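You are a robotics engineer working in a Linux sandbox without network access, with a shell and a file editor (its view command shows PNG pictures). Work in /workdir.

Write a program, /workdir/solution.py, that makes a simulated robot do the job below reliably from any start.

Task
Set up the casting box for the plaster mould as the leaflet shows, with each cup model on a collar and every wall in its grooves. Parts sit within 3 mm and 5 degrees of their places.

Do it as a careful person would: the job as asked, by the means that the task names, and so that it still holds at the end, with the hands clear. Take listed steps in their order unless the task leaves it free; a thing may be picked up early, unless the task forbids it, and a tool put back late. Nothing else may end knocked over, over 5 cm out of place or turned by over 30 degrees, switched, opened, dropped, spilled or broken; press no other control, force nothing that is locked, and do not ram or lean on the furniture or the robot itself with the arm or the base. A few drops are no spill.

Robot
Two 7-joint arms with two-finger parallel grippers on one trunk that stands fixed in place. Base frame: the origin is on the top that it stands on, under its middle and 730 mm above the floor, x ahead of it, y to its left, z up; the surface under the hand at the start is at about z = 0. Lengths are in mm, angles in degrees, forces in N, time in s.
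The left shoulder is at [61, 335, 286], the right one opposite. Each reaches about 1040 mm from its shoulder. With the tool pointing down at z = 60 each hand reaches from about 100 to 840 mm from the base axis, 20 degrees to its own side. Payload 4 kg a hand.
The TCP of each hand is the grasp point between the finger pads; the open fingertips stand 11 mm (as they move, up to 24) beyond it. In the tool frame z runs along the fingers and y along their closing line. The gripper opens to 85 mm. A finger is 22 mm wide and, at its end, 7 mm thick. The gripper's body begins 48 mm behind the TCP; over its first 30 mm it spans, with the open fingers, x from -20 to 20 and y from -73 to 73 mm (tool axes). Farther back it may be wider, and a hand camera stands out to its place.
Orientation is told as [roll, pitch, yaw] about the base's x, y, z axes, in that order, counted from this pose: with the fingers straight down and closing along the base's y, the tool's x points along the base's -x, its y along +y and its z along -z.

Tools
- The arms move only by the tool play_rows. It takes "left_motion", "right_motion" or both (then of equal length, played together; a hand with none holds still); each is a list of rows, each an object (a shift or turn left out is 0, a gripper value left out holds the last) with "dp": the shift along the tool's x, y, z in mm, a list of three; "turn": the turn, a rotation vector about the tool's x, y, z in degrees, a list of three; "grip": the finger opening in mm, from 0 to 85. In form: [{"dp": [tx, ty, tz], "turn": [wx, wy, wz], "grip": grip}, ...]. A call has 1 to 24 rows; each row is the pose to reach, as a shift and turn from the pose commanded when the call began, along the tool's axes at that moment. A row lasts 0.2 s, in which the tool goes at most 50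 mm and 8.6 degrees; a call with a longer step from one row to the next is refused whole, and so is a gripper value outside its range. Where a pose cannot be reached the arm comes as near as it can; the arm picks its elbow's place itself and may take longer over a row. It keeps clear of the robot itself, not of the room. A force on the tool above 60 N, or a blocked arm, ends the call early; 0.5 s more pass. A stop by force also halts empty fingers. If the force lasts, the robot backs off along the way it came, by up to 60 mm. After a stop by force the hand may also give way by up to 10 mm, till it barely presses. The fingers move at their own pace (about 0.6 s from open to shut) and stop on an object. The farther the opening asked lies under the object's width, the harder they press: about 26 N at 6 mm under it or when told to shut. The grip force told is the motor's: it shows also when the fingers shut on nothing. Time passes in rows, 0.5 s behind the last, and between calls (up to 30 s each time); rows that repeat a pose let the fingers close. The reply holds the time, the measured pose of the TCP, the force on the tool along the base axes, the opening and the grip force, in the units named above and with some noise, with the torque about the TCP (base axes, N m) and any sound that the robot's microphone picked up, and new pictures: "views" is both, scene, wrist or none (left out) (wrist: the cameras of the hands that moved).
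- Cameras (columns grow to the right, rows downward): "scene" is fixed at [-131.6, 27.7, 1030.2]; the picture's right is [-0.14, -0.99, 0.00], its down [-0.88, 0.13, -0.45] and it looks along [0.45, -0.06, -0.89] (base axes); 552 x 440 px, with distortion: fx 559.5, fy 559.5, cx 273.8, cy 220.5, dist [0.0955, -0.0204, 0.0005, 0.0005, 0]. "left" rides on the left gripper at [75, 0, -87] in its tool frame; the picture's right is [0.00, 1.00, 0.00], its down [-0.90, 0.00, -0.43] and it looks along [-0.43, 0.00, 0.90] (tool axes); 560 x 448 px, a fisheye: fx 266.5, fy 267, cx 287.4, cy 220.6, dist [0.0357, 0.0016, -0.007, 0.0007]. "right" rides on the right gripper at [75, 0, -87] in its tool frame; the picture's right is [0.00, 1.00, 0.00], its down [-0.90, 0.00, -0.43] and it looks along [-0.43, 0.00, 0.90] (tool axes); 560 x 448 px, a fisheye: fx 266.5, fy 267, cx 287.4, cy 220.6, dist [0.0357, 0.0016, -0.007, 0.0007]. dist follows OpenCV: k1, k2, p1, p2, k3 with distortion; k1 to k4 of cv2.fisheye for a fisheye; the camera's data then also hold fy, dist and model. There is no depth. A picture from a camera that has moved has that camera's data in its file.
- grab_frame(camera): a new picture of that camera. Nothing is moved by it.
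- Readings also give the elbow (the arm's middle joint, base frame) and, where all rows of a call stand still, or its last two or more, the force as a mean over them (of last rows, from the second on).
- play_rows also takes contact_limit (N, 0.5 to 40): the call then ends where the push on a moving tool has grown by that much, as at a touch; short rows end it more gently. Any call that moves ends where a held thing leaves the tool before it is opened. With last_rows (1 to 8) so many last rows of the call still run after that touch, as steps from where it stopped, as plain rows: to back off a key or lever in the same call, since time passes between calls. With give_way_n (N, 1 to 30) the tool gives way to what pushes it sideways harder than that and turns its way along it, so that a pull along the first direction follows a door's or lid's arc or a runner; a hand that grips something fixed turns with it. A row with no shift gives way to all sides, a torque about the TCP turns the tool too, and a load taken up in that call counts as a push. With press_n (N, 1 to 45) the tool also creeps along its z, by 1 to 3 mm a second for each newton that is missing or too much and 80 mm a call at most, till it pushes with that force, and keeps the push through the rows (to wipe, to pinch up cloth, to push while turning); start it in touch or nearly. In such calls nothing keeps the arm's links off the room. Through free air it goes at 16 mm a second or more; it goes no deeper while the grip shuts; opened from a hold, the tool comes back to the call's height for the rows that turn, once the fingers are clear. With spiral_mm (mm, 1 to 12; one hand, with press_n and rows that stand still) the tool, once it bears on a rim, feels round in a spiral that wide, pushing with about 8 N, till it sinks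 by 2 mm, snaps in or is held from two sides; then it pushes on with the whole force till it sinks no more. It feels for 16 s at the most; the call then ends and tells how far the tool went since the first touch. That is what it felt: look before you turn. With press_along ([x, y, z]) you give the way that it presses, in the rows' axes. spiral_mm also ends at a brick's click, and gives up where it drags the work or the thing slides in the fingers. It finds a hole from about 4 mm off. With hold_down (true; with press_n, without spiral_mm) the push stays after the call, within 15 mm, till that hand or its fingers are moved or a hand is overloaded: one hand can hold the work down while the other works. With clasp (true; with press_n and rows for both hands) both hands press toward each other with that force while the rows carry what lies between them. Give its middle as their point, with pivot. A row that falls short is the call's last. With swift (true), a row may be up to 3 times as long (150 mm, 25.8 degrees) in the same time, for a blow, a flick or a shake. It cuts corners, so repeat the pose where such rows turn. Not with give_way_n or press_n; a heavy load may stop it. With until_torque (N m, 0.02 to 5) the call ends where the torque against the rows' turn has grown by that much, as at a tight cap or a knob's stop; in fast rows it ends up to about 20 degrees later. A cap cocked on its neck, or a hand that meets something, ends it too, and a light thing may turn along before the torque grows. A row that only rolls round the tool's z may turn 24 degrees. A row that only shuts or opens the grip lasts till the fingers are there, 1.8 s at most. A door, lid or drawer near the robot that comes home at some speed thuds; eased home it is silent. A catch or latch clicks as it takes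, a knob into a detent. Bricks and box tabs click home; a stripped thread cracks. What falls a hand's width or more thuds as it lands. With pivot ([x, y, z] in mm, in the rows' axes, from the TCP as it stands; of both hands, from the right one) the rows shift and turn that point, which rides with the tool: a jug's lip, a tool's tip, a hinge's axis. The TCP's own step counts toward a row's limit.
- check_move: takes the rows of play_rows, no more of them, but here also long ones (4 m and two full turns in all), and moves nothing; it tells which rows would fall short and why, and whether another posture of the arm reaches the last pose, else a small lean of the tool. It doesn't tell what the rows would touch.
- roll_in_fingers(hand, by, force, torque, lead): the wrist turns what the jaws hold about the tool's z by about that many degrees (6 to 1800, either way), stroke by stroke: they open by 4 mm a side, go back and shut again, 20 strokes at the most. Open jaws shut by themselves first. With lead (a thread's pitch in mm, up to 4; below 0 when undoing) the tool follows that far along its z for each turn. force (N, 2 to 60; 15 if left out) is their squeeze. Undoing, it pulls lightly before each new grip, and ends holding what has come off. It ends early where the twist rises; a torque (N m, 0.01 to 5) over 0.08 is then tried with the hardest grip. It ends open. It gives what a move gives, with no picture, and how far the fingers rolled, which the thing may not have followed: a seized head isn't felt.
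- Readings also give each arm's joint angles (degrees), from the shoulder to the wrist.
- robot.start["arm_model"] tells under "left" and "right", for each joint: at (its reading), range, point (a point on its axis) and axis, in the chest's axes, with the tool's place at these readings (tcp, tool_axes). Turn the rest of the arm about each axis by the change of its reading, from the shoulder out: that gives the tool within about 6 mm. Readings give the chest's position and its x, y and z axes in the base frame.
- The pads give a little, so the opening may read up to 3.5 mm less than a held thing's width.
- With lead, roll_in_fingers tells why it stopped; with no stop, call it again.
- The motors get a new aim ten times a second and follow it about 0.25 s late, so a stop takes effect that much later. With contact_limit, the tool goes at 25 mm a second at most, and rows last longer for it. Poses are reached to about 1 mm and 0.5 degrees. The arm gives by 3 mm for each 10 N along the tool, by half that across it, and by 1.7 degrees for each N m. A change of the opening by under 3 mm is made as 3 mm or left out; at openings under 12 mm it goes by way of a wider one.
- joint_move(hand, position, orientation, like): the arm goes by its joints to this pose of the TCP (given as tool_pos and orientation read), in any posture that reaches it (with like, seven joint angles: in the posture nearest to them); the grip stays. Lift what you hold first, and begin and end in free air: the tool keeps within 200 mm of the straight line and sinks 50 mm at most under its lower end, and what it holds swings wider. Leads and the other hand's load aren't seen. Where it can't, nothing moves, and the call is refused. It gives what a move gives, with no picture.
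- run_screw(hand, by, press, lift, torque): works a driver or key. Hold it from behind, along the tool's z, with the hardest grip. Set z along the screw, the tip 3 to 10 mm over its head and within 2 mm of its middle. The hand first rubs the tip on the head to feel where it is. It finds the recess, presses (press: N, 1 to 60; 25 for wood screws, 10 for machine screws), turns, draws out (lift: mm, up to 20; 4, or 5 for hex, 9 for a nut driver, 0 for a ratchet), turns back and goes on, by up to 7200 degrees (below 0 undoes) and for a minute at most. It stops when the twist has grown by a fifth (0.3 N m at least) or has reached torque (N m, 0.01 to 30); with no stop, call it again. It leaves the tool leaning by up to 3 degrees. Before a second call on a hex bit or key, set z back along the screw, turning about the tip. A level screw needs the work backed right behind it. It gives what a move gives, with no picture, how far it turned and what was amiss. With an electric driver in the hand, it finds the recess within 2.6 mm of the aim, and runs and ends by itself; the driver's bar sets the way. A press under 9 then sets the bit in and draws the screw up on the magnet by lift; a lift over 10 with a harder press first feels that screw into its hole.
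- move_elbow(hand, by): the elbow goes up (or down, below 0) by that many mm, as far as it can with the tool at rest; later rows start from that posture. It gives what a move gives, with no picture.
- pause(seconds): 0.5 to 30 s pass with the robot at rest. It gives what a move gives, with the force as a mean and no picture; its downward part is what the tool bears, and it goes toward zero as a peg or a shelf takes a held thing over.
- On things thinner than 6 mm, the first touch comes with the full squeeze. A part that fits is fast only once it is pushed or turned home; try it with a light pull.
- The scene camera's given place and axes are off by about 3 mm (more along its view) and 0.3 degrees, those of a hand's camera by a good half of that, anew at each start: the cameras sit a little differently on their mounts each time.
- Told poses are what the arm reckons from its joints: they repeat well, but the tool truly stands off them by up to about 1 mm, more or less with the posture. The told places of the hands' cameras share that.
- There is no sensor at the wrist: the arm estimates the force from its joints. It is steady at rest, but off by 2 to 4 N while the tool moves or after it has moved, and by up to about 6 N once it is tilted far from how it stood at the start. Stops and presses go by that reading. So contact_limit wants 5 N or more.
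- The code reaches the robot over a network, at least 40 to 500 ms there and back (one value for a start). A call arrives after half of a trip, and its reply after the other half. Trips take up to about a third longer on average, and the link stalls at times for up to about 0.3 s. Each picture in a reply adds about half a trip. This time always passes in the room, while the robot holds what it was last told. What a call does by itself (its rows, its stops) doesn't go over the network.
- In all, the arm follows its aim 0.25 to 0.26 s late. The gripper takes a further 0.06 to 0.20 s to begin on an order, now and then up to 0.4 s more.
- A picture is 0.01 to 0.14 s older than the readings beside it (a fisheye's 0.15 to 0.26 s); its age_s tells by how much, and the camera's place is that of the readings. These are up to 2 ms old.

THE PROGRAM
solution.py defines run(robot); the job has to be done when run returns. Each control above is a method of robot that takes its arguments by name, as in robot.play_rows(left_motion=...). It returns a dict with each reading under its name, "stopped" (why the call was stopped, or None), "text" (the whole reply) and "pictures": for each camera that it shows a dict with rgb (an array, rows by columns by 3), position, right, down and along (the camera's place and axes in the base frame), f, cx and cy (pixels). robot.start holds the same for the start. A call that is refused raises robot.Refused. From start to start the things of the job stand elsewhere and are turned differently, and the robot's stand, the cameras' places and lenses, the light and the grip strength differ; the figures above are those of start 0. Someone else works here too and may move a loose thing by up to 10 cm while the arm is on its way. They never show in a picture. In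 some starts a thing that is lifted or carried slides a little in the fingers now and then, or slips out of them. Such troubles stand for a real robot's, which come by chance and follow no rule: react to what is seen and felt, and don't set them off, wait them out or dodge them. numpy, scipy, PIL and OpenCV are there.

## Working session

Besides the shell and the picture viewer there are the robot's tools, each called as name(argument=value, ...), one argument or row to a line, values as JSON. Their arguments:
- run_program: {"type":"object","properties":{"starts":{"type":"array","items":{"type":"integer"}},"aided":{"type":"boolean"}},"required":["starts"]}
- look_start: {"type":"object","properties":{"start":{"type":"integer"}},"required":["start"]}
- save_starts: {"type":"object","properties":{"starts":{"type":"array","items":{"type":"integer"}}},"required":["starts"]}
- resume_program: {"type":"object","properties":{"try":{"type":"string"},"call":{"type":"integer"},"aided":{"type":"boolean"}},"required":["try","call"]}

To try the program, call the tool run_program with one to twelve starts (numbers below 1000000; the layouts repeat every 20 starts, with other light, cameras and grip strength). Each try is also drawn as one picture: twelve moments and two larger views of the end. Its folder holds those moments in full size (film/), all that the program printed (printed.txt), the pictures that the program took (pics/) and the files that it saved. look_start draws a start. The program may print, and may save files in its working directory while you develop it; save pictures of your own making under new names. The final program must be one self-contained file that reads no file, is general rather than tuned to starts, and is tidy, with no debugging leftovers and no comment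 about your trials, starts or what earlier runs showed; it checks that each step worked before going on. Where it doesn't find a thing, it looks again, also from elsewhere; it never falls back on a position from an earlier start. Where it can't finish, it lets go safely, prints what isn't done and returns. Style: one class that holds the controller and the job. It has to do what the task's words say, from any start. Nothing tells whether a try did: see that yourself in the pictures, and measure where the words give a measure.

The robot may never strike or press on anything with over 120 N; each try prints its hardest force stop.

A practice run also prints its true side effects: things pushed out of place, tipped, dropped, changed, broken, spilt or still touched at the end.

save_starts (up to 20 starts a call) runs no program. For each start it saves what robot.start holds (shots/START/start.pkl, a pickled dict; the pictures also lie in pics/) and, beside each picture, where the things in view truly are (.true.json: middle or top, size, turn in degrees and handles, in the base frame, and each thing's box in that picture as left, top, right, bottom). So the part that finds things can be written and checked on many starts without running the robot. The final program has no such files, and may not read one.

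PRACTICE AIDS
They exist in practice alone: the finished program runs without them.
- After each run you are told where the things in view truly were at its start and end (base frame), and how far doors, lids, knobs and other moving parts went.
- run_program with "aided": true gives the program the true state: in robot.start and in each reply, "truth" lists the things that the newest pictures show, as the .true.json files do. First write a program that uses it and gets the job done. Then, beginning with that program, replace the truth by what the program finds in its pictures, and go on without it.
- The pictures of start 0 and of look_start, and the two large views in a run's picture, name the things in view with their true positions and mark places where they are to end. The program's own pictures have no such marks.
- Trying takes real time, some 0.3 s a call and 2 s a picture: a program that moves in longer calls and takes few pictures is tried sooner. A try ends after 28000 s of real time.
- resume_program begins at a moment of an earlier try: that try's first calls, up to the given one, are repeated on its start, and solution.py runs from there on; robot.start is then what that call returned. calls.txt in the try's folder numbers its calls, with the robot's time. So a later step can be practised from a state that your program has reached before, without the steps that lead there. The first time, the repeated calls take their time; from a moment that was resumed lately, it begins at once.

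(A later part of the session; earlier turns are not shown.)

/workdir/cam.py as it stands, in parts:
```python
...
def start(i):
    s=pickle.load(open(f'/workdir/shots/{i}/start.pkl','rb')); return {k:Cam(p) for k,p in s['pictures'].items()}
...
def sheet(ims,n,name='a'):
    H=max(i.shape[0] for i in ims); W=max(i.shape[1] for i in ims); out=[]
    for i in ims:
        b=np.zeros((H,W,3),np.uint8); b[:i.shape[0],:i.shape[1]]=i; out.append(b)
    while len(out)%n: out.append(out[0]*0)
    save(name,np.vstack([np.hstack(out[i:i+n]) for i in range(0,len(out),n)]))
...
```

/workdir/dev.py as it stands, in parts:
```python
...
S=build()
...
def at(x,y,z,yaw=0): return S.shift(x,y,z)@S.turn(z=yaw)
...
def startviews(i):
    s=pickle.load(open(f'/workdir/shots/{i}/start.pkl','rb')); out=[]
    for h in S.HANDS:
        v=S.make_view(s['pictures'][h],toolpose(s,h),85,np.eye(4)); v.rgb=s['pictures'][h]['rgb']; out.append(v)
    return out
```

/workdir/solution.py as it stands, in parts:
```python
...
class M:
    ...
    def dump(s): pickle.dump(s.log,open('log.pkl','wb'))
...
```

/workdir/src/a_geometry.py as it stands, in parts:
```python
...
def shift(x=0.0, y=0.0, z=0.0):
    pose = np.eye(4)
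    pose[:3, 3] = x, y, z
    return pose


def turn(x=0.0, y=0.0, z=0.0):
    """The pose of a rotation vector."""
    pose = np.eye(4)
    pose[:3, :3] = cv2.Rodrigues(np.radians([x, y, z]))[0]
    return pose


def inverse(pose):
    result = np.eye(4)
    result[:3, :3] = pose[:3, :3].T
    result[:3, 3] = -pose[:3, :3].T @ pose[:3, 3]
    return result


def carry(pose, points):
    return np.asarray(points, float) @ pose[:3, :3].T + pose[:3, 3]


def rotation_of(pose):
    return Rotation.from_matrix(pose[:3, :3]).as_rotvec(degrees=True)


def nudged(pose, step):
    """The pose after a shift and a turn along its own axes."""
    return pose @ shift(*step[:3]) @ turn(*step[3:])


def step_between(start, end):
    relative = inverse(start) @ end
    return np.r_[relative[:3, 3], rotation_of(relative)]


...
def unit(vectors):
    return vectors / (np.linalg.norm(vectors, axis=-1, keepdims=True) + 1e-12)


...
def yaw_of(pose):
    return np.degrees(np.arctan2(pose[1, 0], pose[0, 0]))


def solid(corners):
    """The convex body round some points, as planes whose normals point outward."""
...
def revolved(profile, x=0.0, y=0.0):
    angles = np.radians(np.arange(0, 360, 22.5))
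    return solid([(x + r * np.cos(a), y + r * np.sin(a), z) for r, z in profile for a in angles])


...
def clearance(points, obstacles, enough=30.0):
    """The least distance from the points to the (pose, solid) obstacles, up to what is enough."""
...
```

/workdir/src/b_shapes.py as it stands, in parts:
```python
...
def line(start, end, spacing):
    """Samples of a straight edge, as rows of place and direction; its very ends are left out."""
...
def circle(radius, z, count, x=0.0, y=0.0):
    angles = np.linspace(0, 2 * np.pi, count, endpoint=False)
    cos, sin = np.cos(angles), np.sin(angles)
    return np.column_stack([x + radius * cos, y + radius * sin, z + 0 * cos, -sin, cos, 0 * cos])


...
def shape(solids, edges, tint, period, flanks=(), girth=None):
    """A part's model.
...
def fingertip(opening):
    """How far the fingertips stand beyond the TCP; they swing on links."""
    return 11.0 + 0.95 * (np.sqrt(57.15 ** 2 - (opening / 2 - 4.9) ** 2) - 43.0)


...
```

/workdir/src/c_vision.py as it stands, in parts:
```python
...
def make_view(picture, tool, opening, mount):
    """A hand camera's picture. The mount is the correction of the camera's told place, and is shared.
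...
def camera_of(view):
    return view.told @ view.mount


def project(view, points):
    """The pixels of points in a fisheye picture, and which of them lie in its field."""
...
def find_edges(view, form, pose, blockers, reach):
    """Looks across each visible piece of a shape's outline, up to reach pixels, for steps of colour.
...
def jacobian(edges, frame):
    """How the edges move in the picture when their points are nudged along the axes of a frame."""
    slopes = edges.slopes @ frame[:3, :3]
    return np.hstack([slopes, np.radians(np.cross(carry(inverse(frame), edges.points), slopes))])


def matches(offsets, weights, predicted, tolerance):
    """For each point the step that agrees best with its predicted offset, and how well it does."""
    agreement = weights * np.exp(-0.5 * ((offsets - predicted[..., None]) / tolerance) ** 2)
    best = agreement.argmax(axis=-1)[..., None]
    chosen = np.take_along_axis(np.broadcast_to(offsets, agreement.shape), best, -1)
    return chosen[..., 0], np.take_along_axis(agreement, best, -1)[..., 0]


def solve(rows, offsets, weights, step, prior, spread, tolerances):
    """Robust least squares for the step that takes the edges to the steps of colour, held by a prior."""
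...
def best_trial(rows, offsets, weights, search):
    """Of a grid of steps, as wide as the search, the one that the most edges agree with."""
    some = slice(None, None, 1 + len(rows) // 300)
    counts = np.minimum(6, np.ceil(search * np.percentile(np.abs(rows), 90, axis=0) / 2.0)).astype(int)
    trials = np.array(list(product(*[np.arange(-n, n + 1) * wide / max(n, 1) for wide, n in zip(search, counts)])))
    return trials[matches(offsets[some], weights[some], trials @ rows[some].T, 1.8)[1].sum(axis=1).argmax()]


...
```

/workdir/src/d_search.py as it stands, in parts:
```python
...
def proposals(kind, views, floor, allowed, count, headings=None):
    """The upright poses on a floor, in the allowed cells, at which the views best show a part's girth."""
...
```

```bash
cd /workdir && cat > src/e_arm.py <<'E'


# ---------------------------------------------------------------- the arms and the room

WRIST = 310.0
LINK_RADIUS = 50.0
TABLE = box((-200, 900), (-900, 900), (-30, 0))
MAST = [revolved(((53, 0), (53, 85))), box((-70, 84), (-28, 28), (78, 105)), revolved(((22, 100), (22, 1000)), 5)]
ARM_FOOT = [revolved(((49, 0), (49, 210))), revolved(((49, 190), (72, 240), (72, 340)))]
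HOLDER_BAY = box((-62, 62), (-30, 30), (-12, 21))
SHELF = box((50, 400), (-900, 900), (612, 1000))
LEAFLET = solid([(x, y, z) for x, z in ((160, 0), (310, 265), (400, 265), (400, 0)) for y in (-400, 400)])


def make_arm(start, hand):
    model = start["arm_model"][hand]
    chest, tool = shift(*start["chest position"]), shift(*model["tcp"])
    chest[:3, :3], tool[:3, :3] = np.transpose(start["chest axes"]), np.transpose(model["tool_axes"])
    return Record(at=np.array(model["at"]), points=carry(chest, model["point"]), limits=np.array(model["range"]),
                  axes=unit(np.array(model["axis"]) @ chest[:3, :3].T), tool=chest @ tool)


def forward(arm, angles):
    """The tool's pose at these joint angles, and a point and the axis of each joint."""
    pose, points, axes = np.eye(4), [], []
    for point, axis, angle in zip(arm.points, arm.axes, angles - arm.at):
        points.append(carry(pose, point))
        axes.append(pose[:3, :3] @ axis)
        joint = turn(*(axis * angle))
        joint[:3, 3] = point - joint[:3, :3] @ point
        pose = pose @ joint
    return pose @ arm.tool, np.array(points), np.array(axes)


def solve_arm(arm, goal, swivel):
    """The elbow-up joint angles that reach the goal with the upper arm swivelled so far, or None."""
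    toward = carry(goal, (0, 0, -WRIST)) - arm.points[1]
    angles = np.array([arm.axes[0, 2] * np.degrees(np.arctan2(toward[1], toward[0])), 20, swivel, 110, 0, 50, 0])
    tool, _, axes = forward(arm, angles)
    angles[6] = yaw_of(inverse(tool) @ goal) * np.sign(axes[6] @ tool[:3, 2])
    free = [0, 1, 3, 4, 5, 6]
    for _ in range(20):
        tool, points, axes = forward(arm, angles)
        error = np.r_[goal[:3, 3] - tool[:3, 3], WRIST * np.radians(rotation_of(goal @ inverse(tool)))]
        if np.linalg.norm(error) < 0.3:
            angles[6] = (angles[6] + 180) % 360 - 180
            inside = (angles > arm.limits[:, 0] + 3).all() and (angles < arm.limits[:, 1] - 3).all()
            return angles if inside and angles[5] > 8 and abs(angles[4]) < 100 else None
        rates = np.hstack([np.cross(axes, tool[:3, 3] - points), WRIST * axes]).T[:, free]
        step = np.degrees(np.linalg.solve(rates.T @ rates + 25 * np.eye(6), rates.T @ error))
        angles[free] += step * min(1.0, 25 / np.abs(step).max())
    return None


def link_clearance(arm, angles, obstacles):
    """How far the upper arm, the forearm and the wrist keep from the obstacles."""
    tool, points, _ = forward(arm, angles)
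    joints = (points[2], points[3], points[5], carry(tool, (0, 0, -200)))
    centres = np.vstack([np.linspace(a, b, 10) for a, b in zip(joints, joints[1:])])
    return clearance(centres, obstacles, LINK_RADIUS + 30) - LINK_RADIUS


def tool_pose(x, y, z, yaw=0.0, pitch=0.0):
    return shift(x, y, z) @ turn(z=yaw) @ turn(y=pitch) @ TOOL_DOWN
E
cat > src/g_job.py <<'E'


# ---------------------------------------------------------------- the job

SAFE_HEIGHT = 152.0
SIDES = {"left": 1, "right": -1}
LOOKOUTS = [("right", 400, -170, 0, -10), ("right", 400, -390, 0, -10), ("right", 270, -330, 0, 10),
            ("left", 400, 170, 0, -10), ("left", 330, 350, 0, 0)]


class CastingBoxJob:
    def __init__(self, robot):
        self.robot = robot
        self.state = robot.start
        self.arms = {hand: make_arm(robot.start, hand) for hand in HANDS}
        self.aims = {hand: self.tool(hand) for hand in HANDS}
        self.mounts = {hand: np.eye(4) for hand in HANDS}
        self.board = self.base = self.held = None

    def tool(self, hand):
        pose = shift(*self.state[f"{hand}_tool_pos"])
        pose[:3, :3] = Rotation.from_euler("xyz", self.state[f"{hand}_orientation"], degrees=True).as_matrix()
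        return pose @ TOOL_DOWN

    def opening(self, hand):
        return float(np.clip(self.state[f"{hand}_grip_width"], 0, 85))

    def joints(self, hand):
        return np.array(self.state[f"{hand}_joint angles"], float)

    def view(self, hand):
        return make_view(self.state["pictures"][hand], self.tool(hand), self.opening(hand), self.mounts[hand])

    def slide(self, hand, goal, pace=40.0, grip=None, look=False, **options):
        step = step_between(self.aims[hand], goal)
        count = int(min(22, max(np.linalg.norm(step[:3]) / pace, np.linalg.norm(step[3:]) / 5.0))) + 1
        shares = [*np.arange(1, count + 1) / count] + [1.0] * look
        rows = [{"dp": (share * step[:3]).tolist(), "turn": (share * step[3:]).tolist()} for share in shares]
        if grip is not None:
            rows[0]["grip"] = float(grip)
        self.state = self.robot.play_rows(**{f"{hand}_motion": rows}, views="wrist" if look else "none", **options)
        self.aims[hand] = self.tool(hand) if self.state["stopped"] else goal
        return not self.state["stopped"]

    def look(self, hand):
        self.slide(hand, self.aims[hand], look=True)
        return self.view(hand)

    def room(self):
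        frame = shift(*self.board[:2, 3])
        return [(frame, SHELF), (frame, LEAFLET)] + [(np.eye(4), body) for body in MAST]

    def posture(self, hand, goal):
        arm = self.arms[hand]
        for swivel in (0, 20, -20, 40, -40):
            angles = solve_arm(arm, goal, swivel)
            if angles is None and swivel == 0:
                return None
            if angles is not None and link_clearance(arm, angles, self.room()) > 5:
                return angles
        return None

    def travel(self, hand, goal):
        angles = self.posture(hand, goal)
        orientation = Rotation.from_matrix((goal @ TOOL_DOWN)[:3, :3]).as_euler("xyz", degrees=True)
        self.state = self.robot.joint_move(hand=hand, position=goal[:3, 3].tolist(), orientation=orientation.tolist(),
                                           like=angles.tolist())
        self.aims[hand] = goal

    def park(self, hand):
        self.travel(hand, tool_pose(290, SIDES[hand] * 520, 200, SIDES[hand] * 60))

    def calibrate(self, hand):
        x, y = max(self.base[0, 3], 240), self.base[1, 3]
        poses = [tool_pose(x, y, 170, yaw, pitch) for yaw, pitch in ((0, -25), (90, 0), (180, 0), (270, -25))]
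        poses = [next(filter(lambda p: self.posture(hand, p) is not None, (pose @ turn(z=extra) for extra in (0, 20, -20)))) for pose in poses]
        views = []
        for pose in sorted(poses, key=lambda p: self.posture(hand, p)[6] * -np.sign(self.joints(hand)[6])):
            self.travel(hand, pose)
            NOTE("calibration")
            views.append(self.look(hand))
        self.base = calibrate(views, self.base, [])
        print(hand, self.base[:3, 3].round(2), round(yaw_of(self.base), 2), step_between(np.eye(4), self.mounts[hand]).round(2))
        return views

    def run(self):
        views = [self.view(hand) for hand in HANDS]
        sights = [(view, np.eye(4), []) for view in views]
        self.board = proposals("board", views, 0, 1, 1, np.arange(84, 96.1, 0.75))[0][0]
        self.base = proposals("base", views, 12, 1, 1)[0][0]
        for hand in HANDS:
            self.slide(hand, shift(x=-70) @ self.aims[hand])
        self.park("right")
        for hand in HANDS:
            if hand == "left":
                self.travel(hand, tool_pose(300, 250, 230))
            self.calibrate(hand)
            for who, x, y, yaw, pitch in LOOKOUTS:
                if who == hand:
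                    self.travel(hand, tool_pose(x, y, 215, yaw, pitch))
                    NOTE("lookout")
                    self.look(hand)
            if hand == "left":
                self.park(hand)


def run(robot):
    CastingBoxJob(robot).run()
E
cat > devtail.py <<'E'


import pickle as _pickle, time as _time, traceback as _tb
_LOG=[]; _TAG=['']
def NOTE(tag): _TAG[0]=tag
class _Recorder:
    def __init__(s,robot):
        s._r=robot; s.start=robot.start; s.Refused=robot.Refused; _LOG.append(dict(robot.start,tag='start',call=('start',{})))
    def __getattr__(s,name):
        def call(**kw):
            try: r=getattr(s._r,name)(**kw)
            except s.Refused as e:
                _LOG.append(dict(pictures={},refused=str(e),tag=_TAG[0],call=(name,kw))); raise
            _LOG.append(dict(r,tag=_TAG[0],call=(name,kw))); return r
        return call
_run=run
def run(robot):
    np.set_printoptions(precision=2,suppress=True,linewidth=200)
    t,c=_time.time(),_time.process_time()
    try: _run(_Recorder(robot))
    finally:
        _pickle.dump(_LOG,open('log.pkl','wb'))
        print('real',round(_time.time()-t),'cpu',round(_time.process_time()-c),'calls',len(_LOG),'pics',sum(len(l.get('pictures',{})) for l in _LOG))
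E
cat > mk.sh <<'E'
#!/bin/bash
cd /workdir; cat src/*.py devtail.py > solution.py; python -c "import ast;ast.parse(open('solution.py').read())" && wc -l solution.py
E
chmod +x mk.sh; ./mk.sh; df -h /workdir | tail -1
```

```text
762 solution.py
/dev/vda        252G  1.6G   80G   2% /
```

run_program(
  starts=[3,6,15],
)

```text
start 3: the program crashed; ended at 53 s after 14 calls; force stops 0; side effects: none; picture: runs/011_start3/film.png
truly, at the start (base frame, mm): casting base middle [211.0, -79.0, 36.0], turned 58.0 degrees; model collar middle [383.0, -474.0, 19.0], turned 157.0 degrees; cup model middle [138.0, -440.0, 32.0], turned -85.0 degrees; model collar middle [233.0, -382.0, 19.0], turned 93.0 degrees; cup model middle [301.0, -463.0, 32.0], turned -90.0 degrees; corner post middle [300.0, -288.0, 68.0], turned -98.0 degrees; corner post middle [300.0, -373.0, 68.0], turned -93.0 degrees; corner post middle [385.0, -288.0, 68.0], turned 2.0 degrees; corner post middle [385.0, -373.0, 68.0], turned 7.0 degrees; long wall middle [384.0, 197.0, 66.0], turned -90.0 degrees; long wall middle [324.0, 197.0, 66.0], turned -90.0 degrees; short wall middle [264.0, 197.0, 66.0], turned -90.0 degrees; short wall middle [204.0, 197.0, 66.0], turned -90.0 degrees; tie bar middle [414.0, 18.0, 19.0], turned -92.0 degrees; tie bar middle [415.0, -162.0, 19.0], turned -88.0 degrees; mould board middle [310.0, -93.0, 6.0], turned -90.0 degrees
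truly, at the end (base frame, mm): casting base middle [211.0, -79.0, 36.0], turned 58.0 degrees; model collar middle [383.0, -474.0, 19.0], turned 157.0 degrees; cup model middle [138.0, -440.0, 32.0], turned -85.0 degrees; model collar middle [233.0, -382.0, 19.0], turned 93.0 degrees; cup model middle [301.0, -463.0, 32.0], turned -90.0 degrees; corner post middle [300.0, -288.0, 68.0], turned -98.0 degrees; corner post middle [300.0, -373.0, 68.0], turned -93.0 degrees; corner post middle [385.0, -288.0, 68.0], turned 2.0 degrees; corner post middle [385.0, -373.0, 68.0], turned 7.0 degrees; long wall middle [384.0, 197.0, 66.0], turned -90.0 degrees; long wall middle [324.0, 197.0, 66.0], turned -90.0 degrees; short wall middle [264.0, 197.0, 66.0], turned -90.0 degrees; short wall middle [204.0, 197.0, 66.0], turned -90.0 degrees; tie bar middle [414.0, 18.0, 19.0], turned -92.0 degrees; tie bar middle [415.0, -162.0, 19.0], turned -88.0 degrees; wall holder middle [294.0, 197.0, 28.0], turned -90.0 degrees
left [209.74 -78.71  11.24] 58.17 [-1.78  1.84 -1.23  0.05  0.02 -0.19]
real 25 cpu 6 calls 15 pics 8
Traceback (most recent call last):
  File "solution.py", line 759, in run
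    try: _run(_Recorder(robot))
         ~~~~^^^^^^^^^^^^^^^^^^
  File "solution.py", line 739, in run
    CastingBoxJob(robot).run()
    ~~~~~~~~~~~~~~~~~~~~~~~~^^
  File "solution.py", line 731, in run
    self.travel(hand, tool_pose(x, y, 215, yaw, pitch))
    ~~~~~~~~~~~^^^^^^^^^^^^^^^^^^^^^^^^^^^^^^^^^^^^^^^^
  File "solution.py", line 698, in travel
    like=angles.tolist())
         ^^^^^^^^^^^^^
AttributeError: 'NoneType' object has no attribute 'tolist'

start 6: the program crashed; ended at 49 s after 14 calls; force stops 0; side effects: none; picture: runs/011_start6/film.png
truly, at the start (base frame, mm): casting base middle [217.0, 59.0, 36.0], turned -79.0 degrees; model collar middle [394.0, -306.0, 19.0], turned 62.0 degrees; cup model middle [127.0, -247.0, 26.0], turned 90.0 degrees; model collar middle [218.0, -336.0, 19.0], turned 177.0 degrees; cup model middle [300.0, -305.0, 32.0], turned -90.0 degrees; corner post middle [300.0, -130.0, 68.0], turned -98.0 degrees; corner post middle [300.0, -215.0, 68.0], turned -93.0 degrees; corner post middle [385.0, -130.0, 68.0], turned 2.0 degrees; corner post middle [385.0, -215.0, 68.0], turned 7.0 degrees; long wall middle [385.0, 355.0, 66.0], turned -90.0 degrees; long wall middle [325.0, 355.0, 66.0], turned -90.0 degrees; short wall middle [265.0, 355.0, 66.0], turned -90.0 degrees; short wall middle [205.0, 355.0, 66.0], turned -90.0 degrees; tie bar middle [375.0, 155.0, 19.0], turned -72.0 degrees; tie bar middle [415.0, -5.0, 19.0], turned -88.0 degrees; mould board middle [310.0, 65.0, 6.0], turned -90.0 degrees
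truly, at the end (base frame, mm): casting base middle [217.0, 59.0, 36.0], turned -79.0 degrees; model collar middle [394.0, -306.0, 19.0], turned 62.0 degrees; cup model middle [127.0, -247.0, 26.0], turned 90.0 degrees; model collar middle [218.0, -336.0, 19.0], turned 177.0 degrees; cup model middle [300.0, -305.0, 32.0], turned -90.0 degrees; corner post middle [300.0, -130.0, 68.0], turned -98.0 degrees; corner post middle [300.0, -215.0, 68.0], turned -93.0 degrees; corner post middle [385.0, -130.0, 68.0], turned 2.0 degrees; corner post middle [385.0, -215.0, 68.0], turned 7.0 degrees; long wall middle [385.0, 355.0, 66.0], turned -90.0 degrees; long wall middle [325.0, 355.0, 66.0], turned -90.0 degrees; short wall middle [265.0, 355.0, 66.0], turned -90.0 degrees; short wall middle [205.0, 355.0, 66.0], turned -90.0 degrees; tie bar middle [375.0, 155.0, 19.0], turned -72.0 degrees; tie bar middle [415.0, -5.0, 19.0], turned -88.0 degrees; blue t-shirt middle [278.0, -526.0, 32.0], its own corners (two of the hem, then the upper outer ends) [[199.0, -530.0, 1.0], [271.0, -522.0, 1.0], [327.0, -624.0, 1.0], [223.0, -449.0, 1.0]], the middle of its top edge [362.0, -548.0, 5.0], 20% lying open
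left [217.19  58.67  10.71] 101.33 [ 0.1   1.14  0.67 -0.    0.01  0.08]
real 25 cpu 6 calls 15 pics 8
Traceback (most recent call last):
  File "solution.py", line 759, in run
    try: _run(_Recorder(robot))
         ~~~~^^^^^^^^^^^^^^^^^^
  File "solution.py", line 739, in run
    CastingBoxJob(robot).run()
    ~~~~~~~~~~~~~~~~~~~~~~~~^^
  File "solution.py", line 731, in run
    self.travel(hand, tool_pose(x, y, 215, yaw, pitch))
    ~~~~~~~~~~~^^^^^^^^^^^^^^^^^^^^^^^^^^^^^^^^^^^^^^^^
  File "solution.py", line 698, in travel
    like=angles.tolist())
         ^^^^^^^^^^^^^
AttributeError: 'NoneType' object has no attribute 'tolist'

start 15: the program crashed; ended at 48 s after 14 calls; force stops 0; side effects: none; picture: runs/011_start15/film.png
truly, at the start (base frame, mm): casting base middle [220.0, 72.0, 36.0], turned -109.0 degrees; model collar middle [222.0, -122.0, 19.0], turned -5.0 degrees; cup model middle [144.0, -326.0, 33.0], turned -115.0 degrees; model collar middle [210.0, -220.0, 19.0], turned -90.0 degrees; cup model middle [393.0, -322.0, 32.0], turned -100.0 degrees; corner post middle [300.0, -130.0, 68.0], turned -98.0 degrees; corner post middle [300.0, -215.0, 68.0], turned -93.0 degrees; corner post middle [385.0, -130.0, 68.0], turned 2.0 degrees; corner post middle [385.0, -215.0, 68.0], turned 7.0 degrees; long wall middle [385.0, 355.0, 66.0], turned -90.0 degrees; long wall middle [325.0, 355.0, 66.0], turned -90.0 degrees; short wall middle [265.0, 355.0, 66.0], turned -90.0 degrees; short wall middle [205.0, 355.0, 66.0], turned -90.0 degrees; tie bar middle [415.0, 175.0, 19.0], turned -92.0 degrees; tie bar middle [415.0, -5.0, 19.0], turned -88.0 degrees; wall holder middle [295.0, 355.0, 28.0], turned -90.0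 degrees
truly, at the end (base frame, mm): casting base middle [220.0, 72.0, 36.0], turned -109.0 degrees; model collar middle [222.0, -122.0, 19.0], turned -5.0 degrees; cup model middle [144.0, -326.0, 33.0], turned -115.0 degrees; model collar middle [210.0, -220.0, 19.0], turned -90.0 degrees; cup model middle [393.0, -322.0, 32.0], turned -100.0 degrees; corner post middle [300.0, -130.0, 68.0], turned -98.0 degrees; corner post middle [300.0, -215.0, 68.0], turned -93.0 degrees; corner post middle [385.0, -130.0, 68.0], turned 2.0 degrees; corner post middle [385.0, -215.0, 68.0], turned 7.0 degrees; long wall middle [385.0, 355.0, 66.0], turned -90.0 degrees; long wall middle [325.0, 355.0, 66.0], turned -90.0 degrees; short wall middle [265.0, 355.0, 66.0], turned -90.0 degrees; short wall middle [205.0, 355.0, 66.0], turned -90.0 degrees; tie bar middle [415.0, 175.0, 19.0], turned -92.0 degrees; tie bar middle [415.0, -5.0, 19.0], turned -88.0 degrees; leaflet middle [574.0, 51.0, 133.0], turned -91.0 degrees
left [220.35  71.58  10.33] 72.05 [-1.53 -0.19  2.38 -0.14  0.42 -0.52]
real 26 cpu 6 calls 15 pics 8
Traceback (most recent call last):
  File "solution.py", line 759, in run
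    try: _run(_Recorder(robot))
         ~~~~^^^^^^^^^^^^^^^^^^
  File "solution.py", line 739, in run
    CastingBoxJob(robot).run()
    ~~~~~~~~~~~~~~~~~~~~~~~~^^
  File "solution.py", line 731, in run
    self.travel(hand, tool_pose(x, y, 215, yaw, pitch))
    ~~~~~~~~~~~^^^^^^^^^^^^^^^^^^^^^^^^^^^^^^^^^^^^^^^^
  File "solution.py", line 698, in travel
    like=angles.tolist())
         ^^^^^^^^^^^^^
AttributeError: 'NoneType' object has no attribute 'tolist'
```

```bash
cd /workdir && cat > t9.py <<'E'
from dev import *
V=views('runs/008_start18'); B=[v for v in V if v.tag=='base']
T=S.calibrate(B,at(267,51,12,-47),[]); print(S.step_between(np.eye(4),B[0].mount))
ims=[]
for v in (B[3],B[5]):
    z=5; im=cv2.resize((255*(v.rgb/255.)**0.55).astype(np.uint8),None,fx=z,fy=z,interpolation=cv2.INTER_CUBIC)
    g=v.opening/2; tip=S.fingertip(v.opening); print(g,tip)
    for s in (-1,1):
        P=np.array([(x,s*y,zz) for x in (-11,11) for y in (g,g+7) for zz in (tip,tip-37.5)])
        for p in S.project(v,S.carry(v.tool,P))[0]: cv2.circle(im,tuple(np.round((p+.5)*z-.5).astype(int)),3,(255,0,0),-1)
    ims+=[im[245*z:365*z,100*z:220*z],im[245*z:365*z,355*z:475*z]]
sheet(ims,2)
E
python t9.py
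```

```text
[ 0.57  3.57  3.36 -0.02  0.04 -0.11]
42.55 10.99558115635032
42.55 10.99558115635032
```

View /workdir/view/a.png

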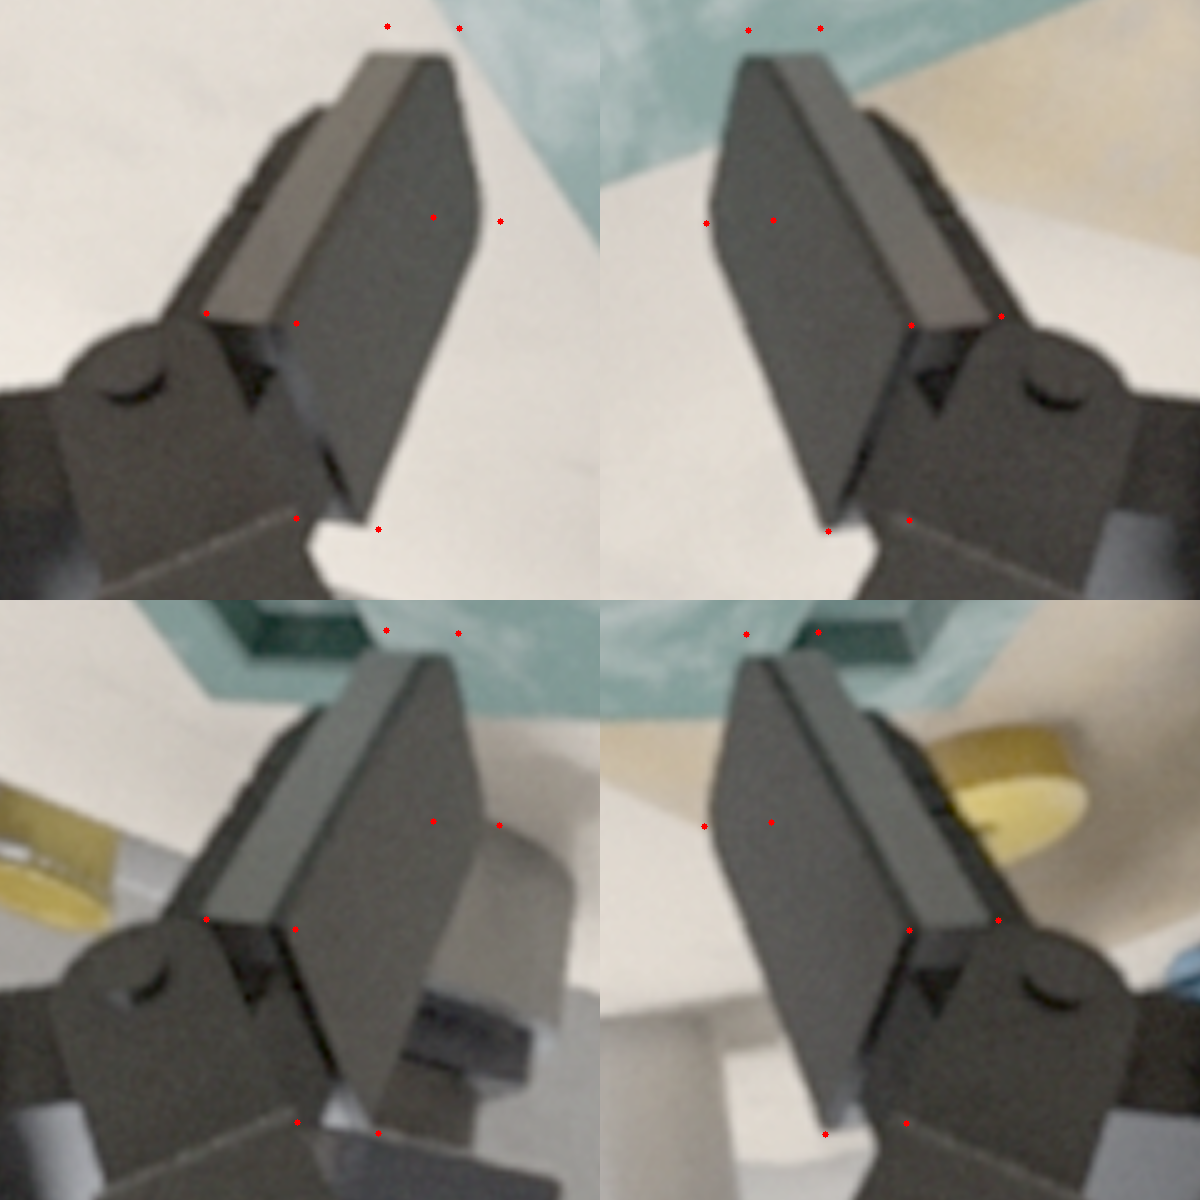

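```bash
cd /workdir && cat > t10.py <<'E'
from dev import *
I=np.eye(4)
p=dict(face=0.0,tip=11.0,half=11.0,back=7.0,endz=9.0,far=11.0)
def form(p,g=42.6):
    E=[]
    for s in (-1,1):
        y=s*(g+p['face']); b=s*(g+p['back'])
        E+=[S.line((-7,y,p['tip']),(7,y,p['tip']),1),S.line((-p['far'],y,-24),(-p['far'],y,4),1.5),
            S.line((10,s*(g+0.5),p['endz']),(10,s*(g+7),p['endz']),0.5),S.line((p['half'],b,-2),(p['half'],b,8),1)]
    return S.Record(edges=np.vstack(E),flanks=np.zeros((0,6)),solids=[])
S.jaws_of=lambda v:[]
V=[v for i in range(20) for v in startviews(i)]
names=['face','tip','back','endz','far']; n=len(names)
for it in range(7):
    R=[];O=[];W=[]
    for k,v in enumerate(V):
        f=form(p); e=S.find_edges(v,f,v.tool,[],12 if it<2 else 3); assert len(e.points)==len(f.edges)
        r=np.zeros((len(e.points),n+6*len(V))); r[:,n+6*k:n+6*k+6]=-S.jacobian(e,S.camera_of(v))
        for j,nm in enumerate(names):
            q=dict(p); q[nm]+=0.01; r[:,j]=((S.carry(v.tool,form(q).edges[:,:3])-e.points)*e.slopes).sum(1)/0.01
        if it<2:
            rr=r[:,n+6*k:n+6*k+6]; st=S.best_trial(rr,e.offsets,e.weights,np.array([4,4,5,0,0,0.])); st=S.solve(rr,e.offsets,e.weights,st,S.step_between(v.mount,I),(2,2,2,.1,.1,.15),(2,1.5))
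            v.mount[:]=S.nudged(v.mount,st)
        R.append(r);O.append(e.offsets);W.append(e.weights)
    if it<2: continue
    R=np.vstack(R);O=np.vstack(O);W=np.vstack(W)
    prior=np.concatenate([np.zeros(n)]+[S.step_between(v.mount,I) for v in V])
    st=S.solve(R,O,W,np.zeros(R.shape[1]),prior,[3]*n+[2,2,2,.15,.15,.15]*len(V),(1.5,1.0) if it<4 else (0.8,))
    for nm,d in zip(names,st): p[nm]+=d
    for k,v in enumerate(V): v.mount[:]=S.nudged(v.mount,st[n+6*k:n+6*k+6])
    ch,tr=S.matches(O,W,R@st,1.0); print({k:round(float(x),2) for k,x in p.items()},tr.mean().round(2),np.std((ch-R@st)[tr>.4]).round(2))
M=np.array([S.step_between(I,v.mount) for v in V]); print(M.mean(0),M.std(0),abs(M).max(0)); print(tr.reshape(40,-1).mean(1).min())
for i,h in ((18,1),(3,0),(6,0),(15,0)): print(i,M[2*i+h])
E
python t10.py
```

```text
{'face': 0.31, 'tip': 12.31, 'half': 11.0, 'back': 6.9, 'endz': 10.42, 'far': 10.95} 0.94 0.22
{'face': 0.4, 'tip': 12.55, 'half': 11.0, 'back': 6.92, 'endz': 10.48, 'far': 11.1} 0.93 0.21
{'face': 0.4, 'tip': 12.54, 'half': 11.0, 'back': 6.91, 'endz': 10.49, 'far': 11.09} 0.93 0.21
{'face': 0.4, 'tip': 12.54, 'half': 11.0, 'back': 6.91, 'endz': 10.49, 'far': 11.09} 0.93 0.21
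{'face': 0.4, 'tip': 12.54, 'half': 11.0, 'back': 6.91, 'endz': 10.49, 'far': 11.09} 0.93 0.21
[-0.27  0.11  0.05 -0.    0.01 -0.  ] [1.18 1.23 2.28 0.02 0.03 0.09] [3.26 2.74 5.3  0.06 0.1  0.23]
0.8551887525258806
18 [-0.24  2.67  4.33 -0.02 -0.04 -0.1 ]
3 [-1.71  1.45 -0.65 -0.01 -0.05 -0.09]
6 [ 0.22  0.7   0.29 -0.02  0.04 -0.  ]
15 [ 0.58 -0.05  2.09  0.03  0.05  0.03]
```

```bash
cd /workdir && python - <<'E'
s=open('src/g_job.py').read()
s=s.replace("""        poses = [next(filter(lambda p: self.posture(hand, p) is not None, (pose @ turn(z=extra) for extra in (0, 20, -20)))) for pose in poses]
""","""        poses = [self.near(hand, pose) for pose in poses]
""")
s=s.replace("    def park(self","""    def near(self, hand, pose):
        return next(filter(lambda p: self.posture(hand, p) is not None, (pose @ turn(z=extra) for extra in (0, 20, -20))))

    def park(self""")
s=s.replace("self.travel(hand, tool_pose(x, y, 215, yaw, pitch))","self.travel(hand, self.near(hand, tool_pose(x, y, 215, yaw, pitch)))")
open('src/g_job.py','w').write(s)
E
./mk.sh
```

```text
765 solution.py
```

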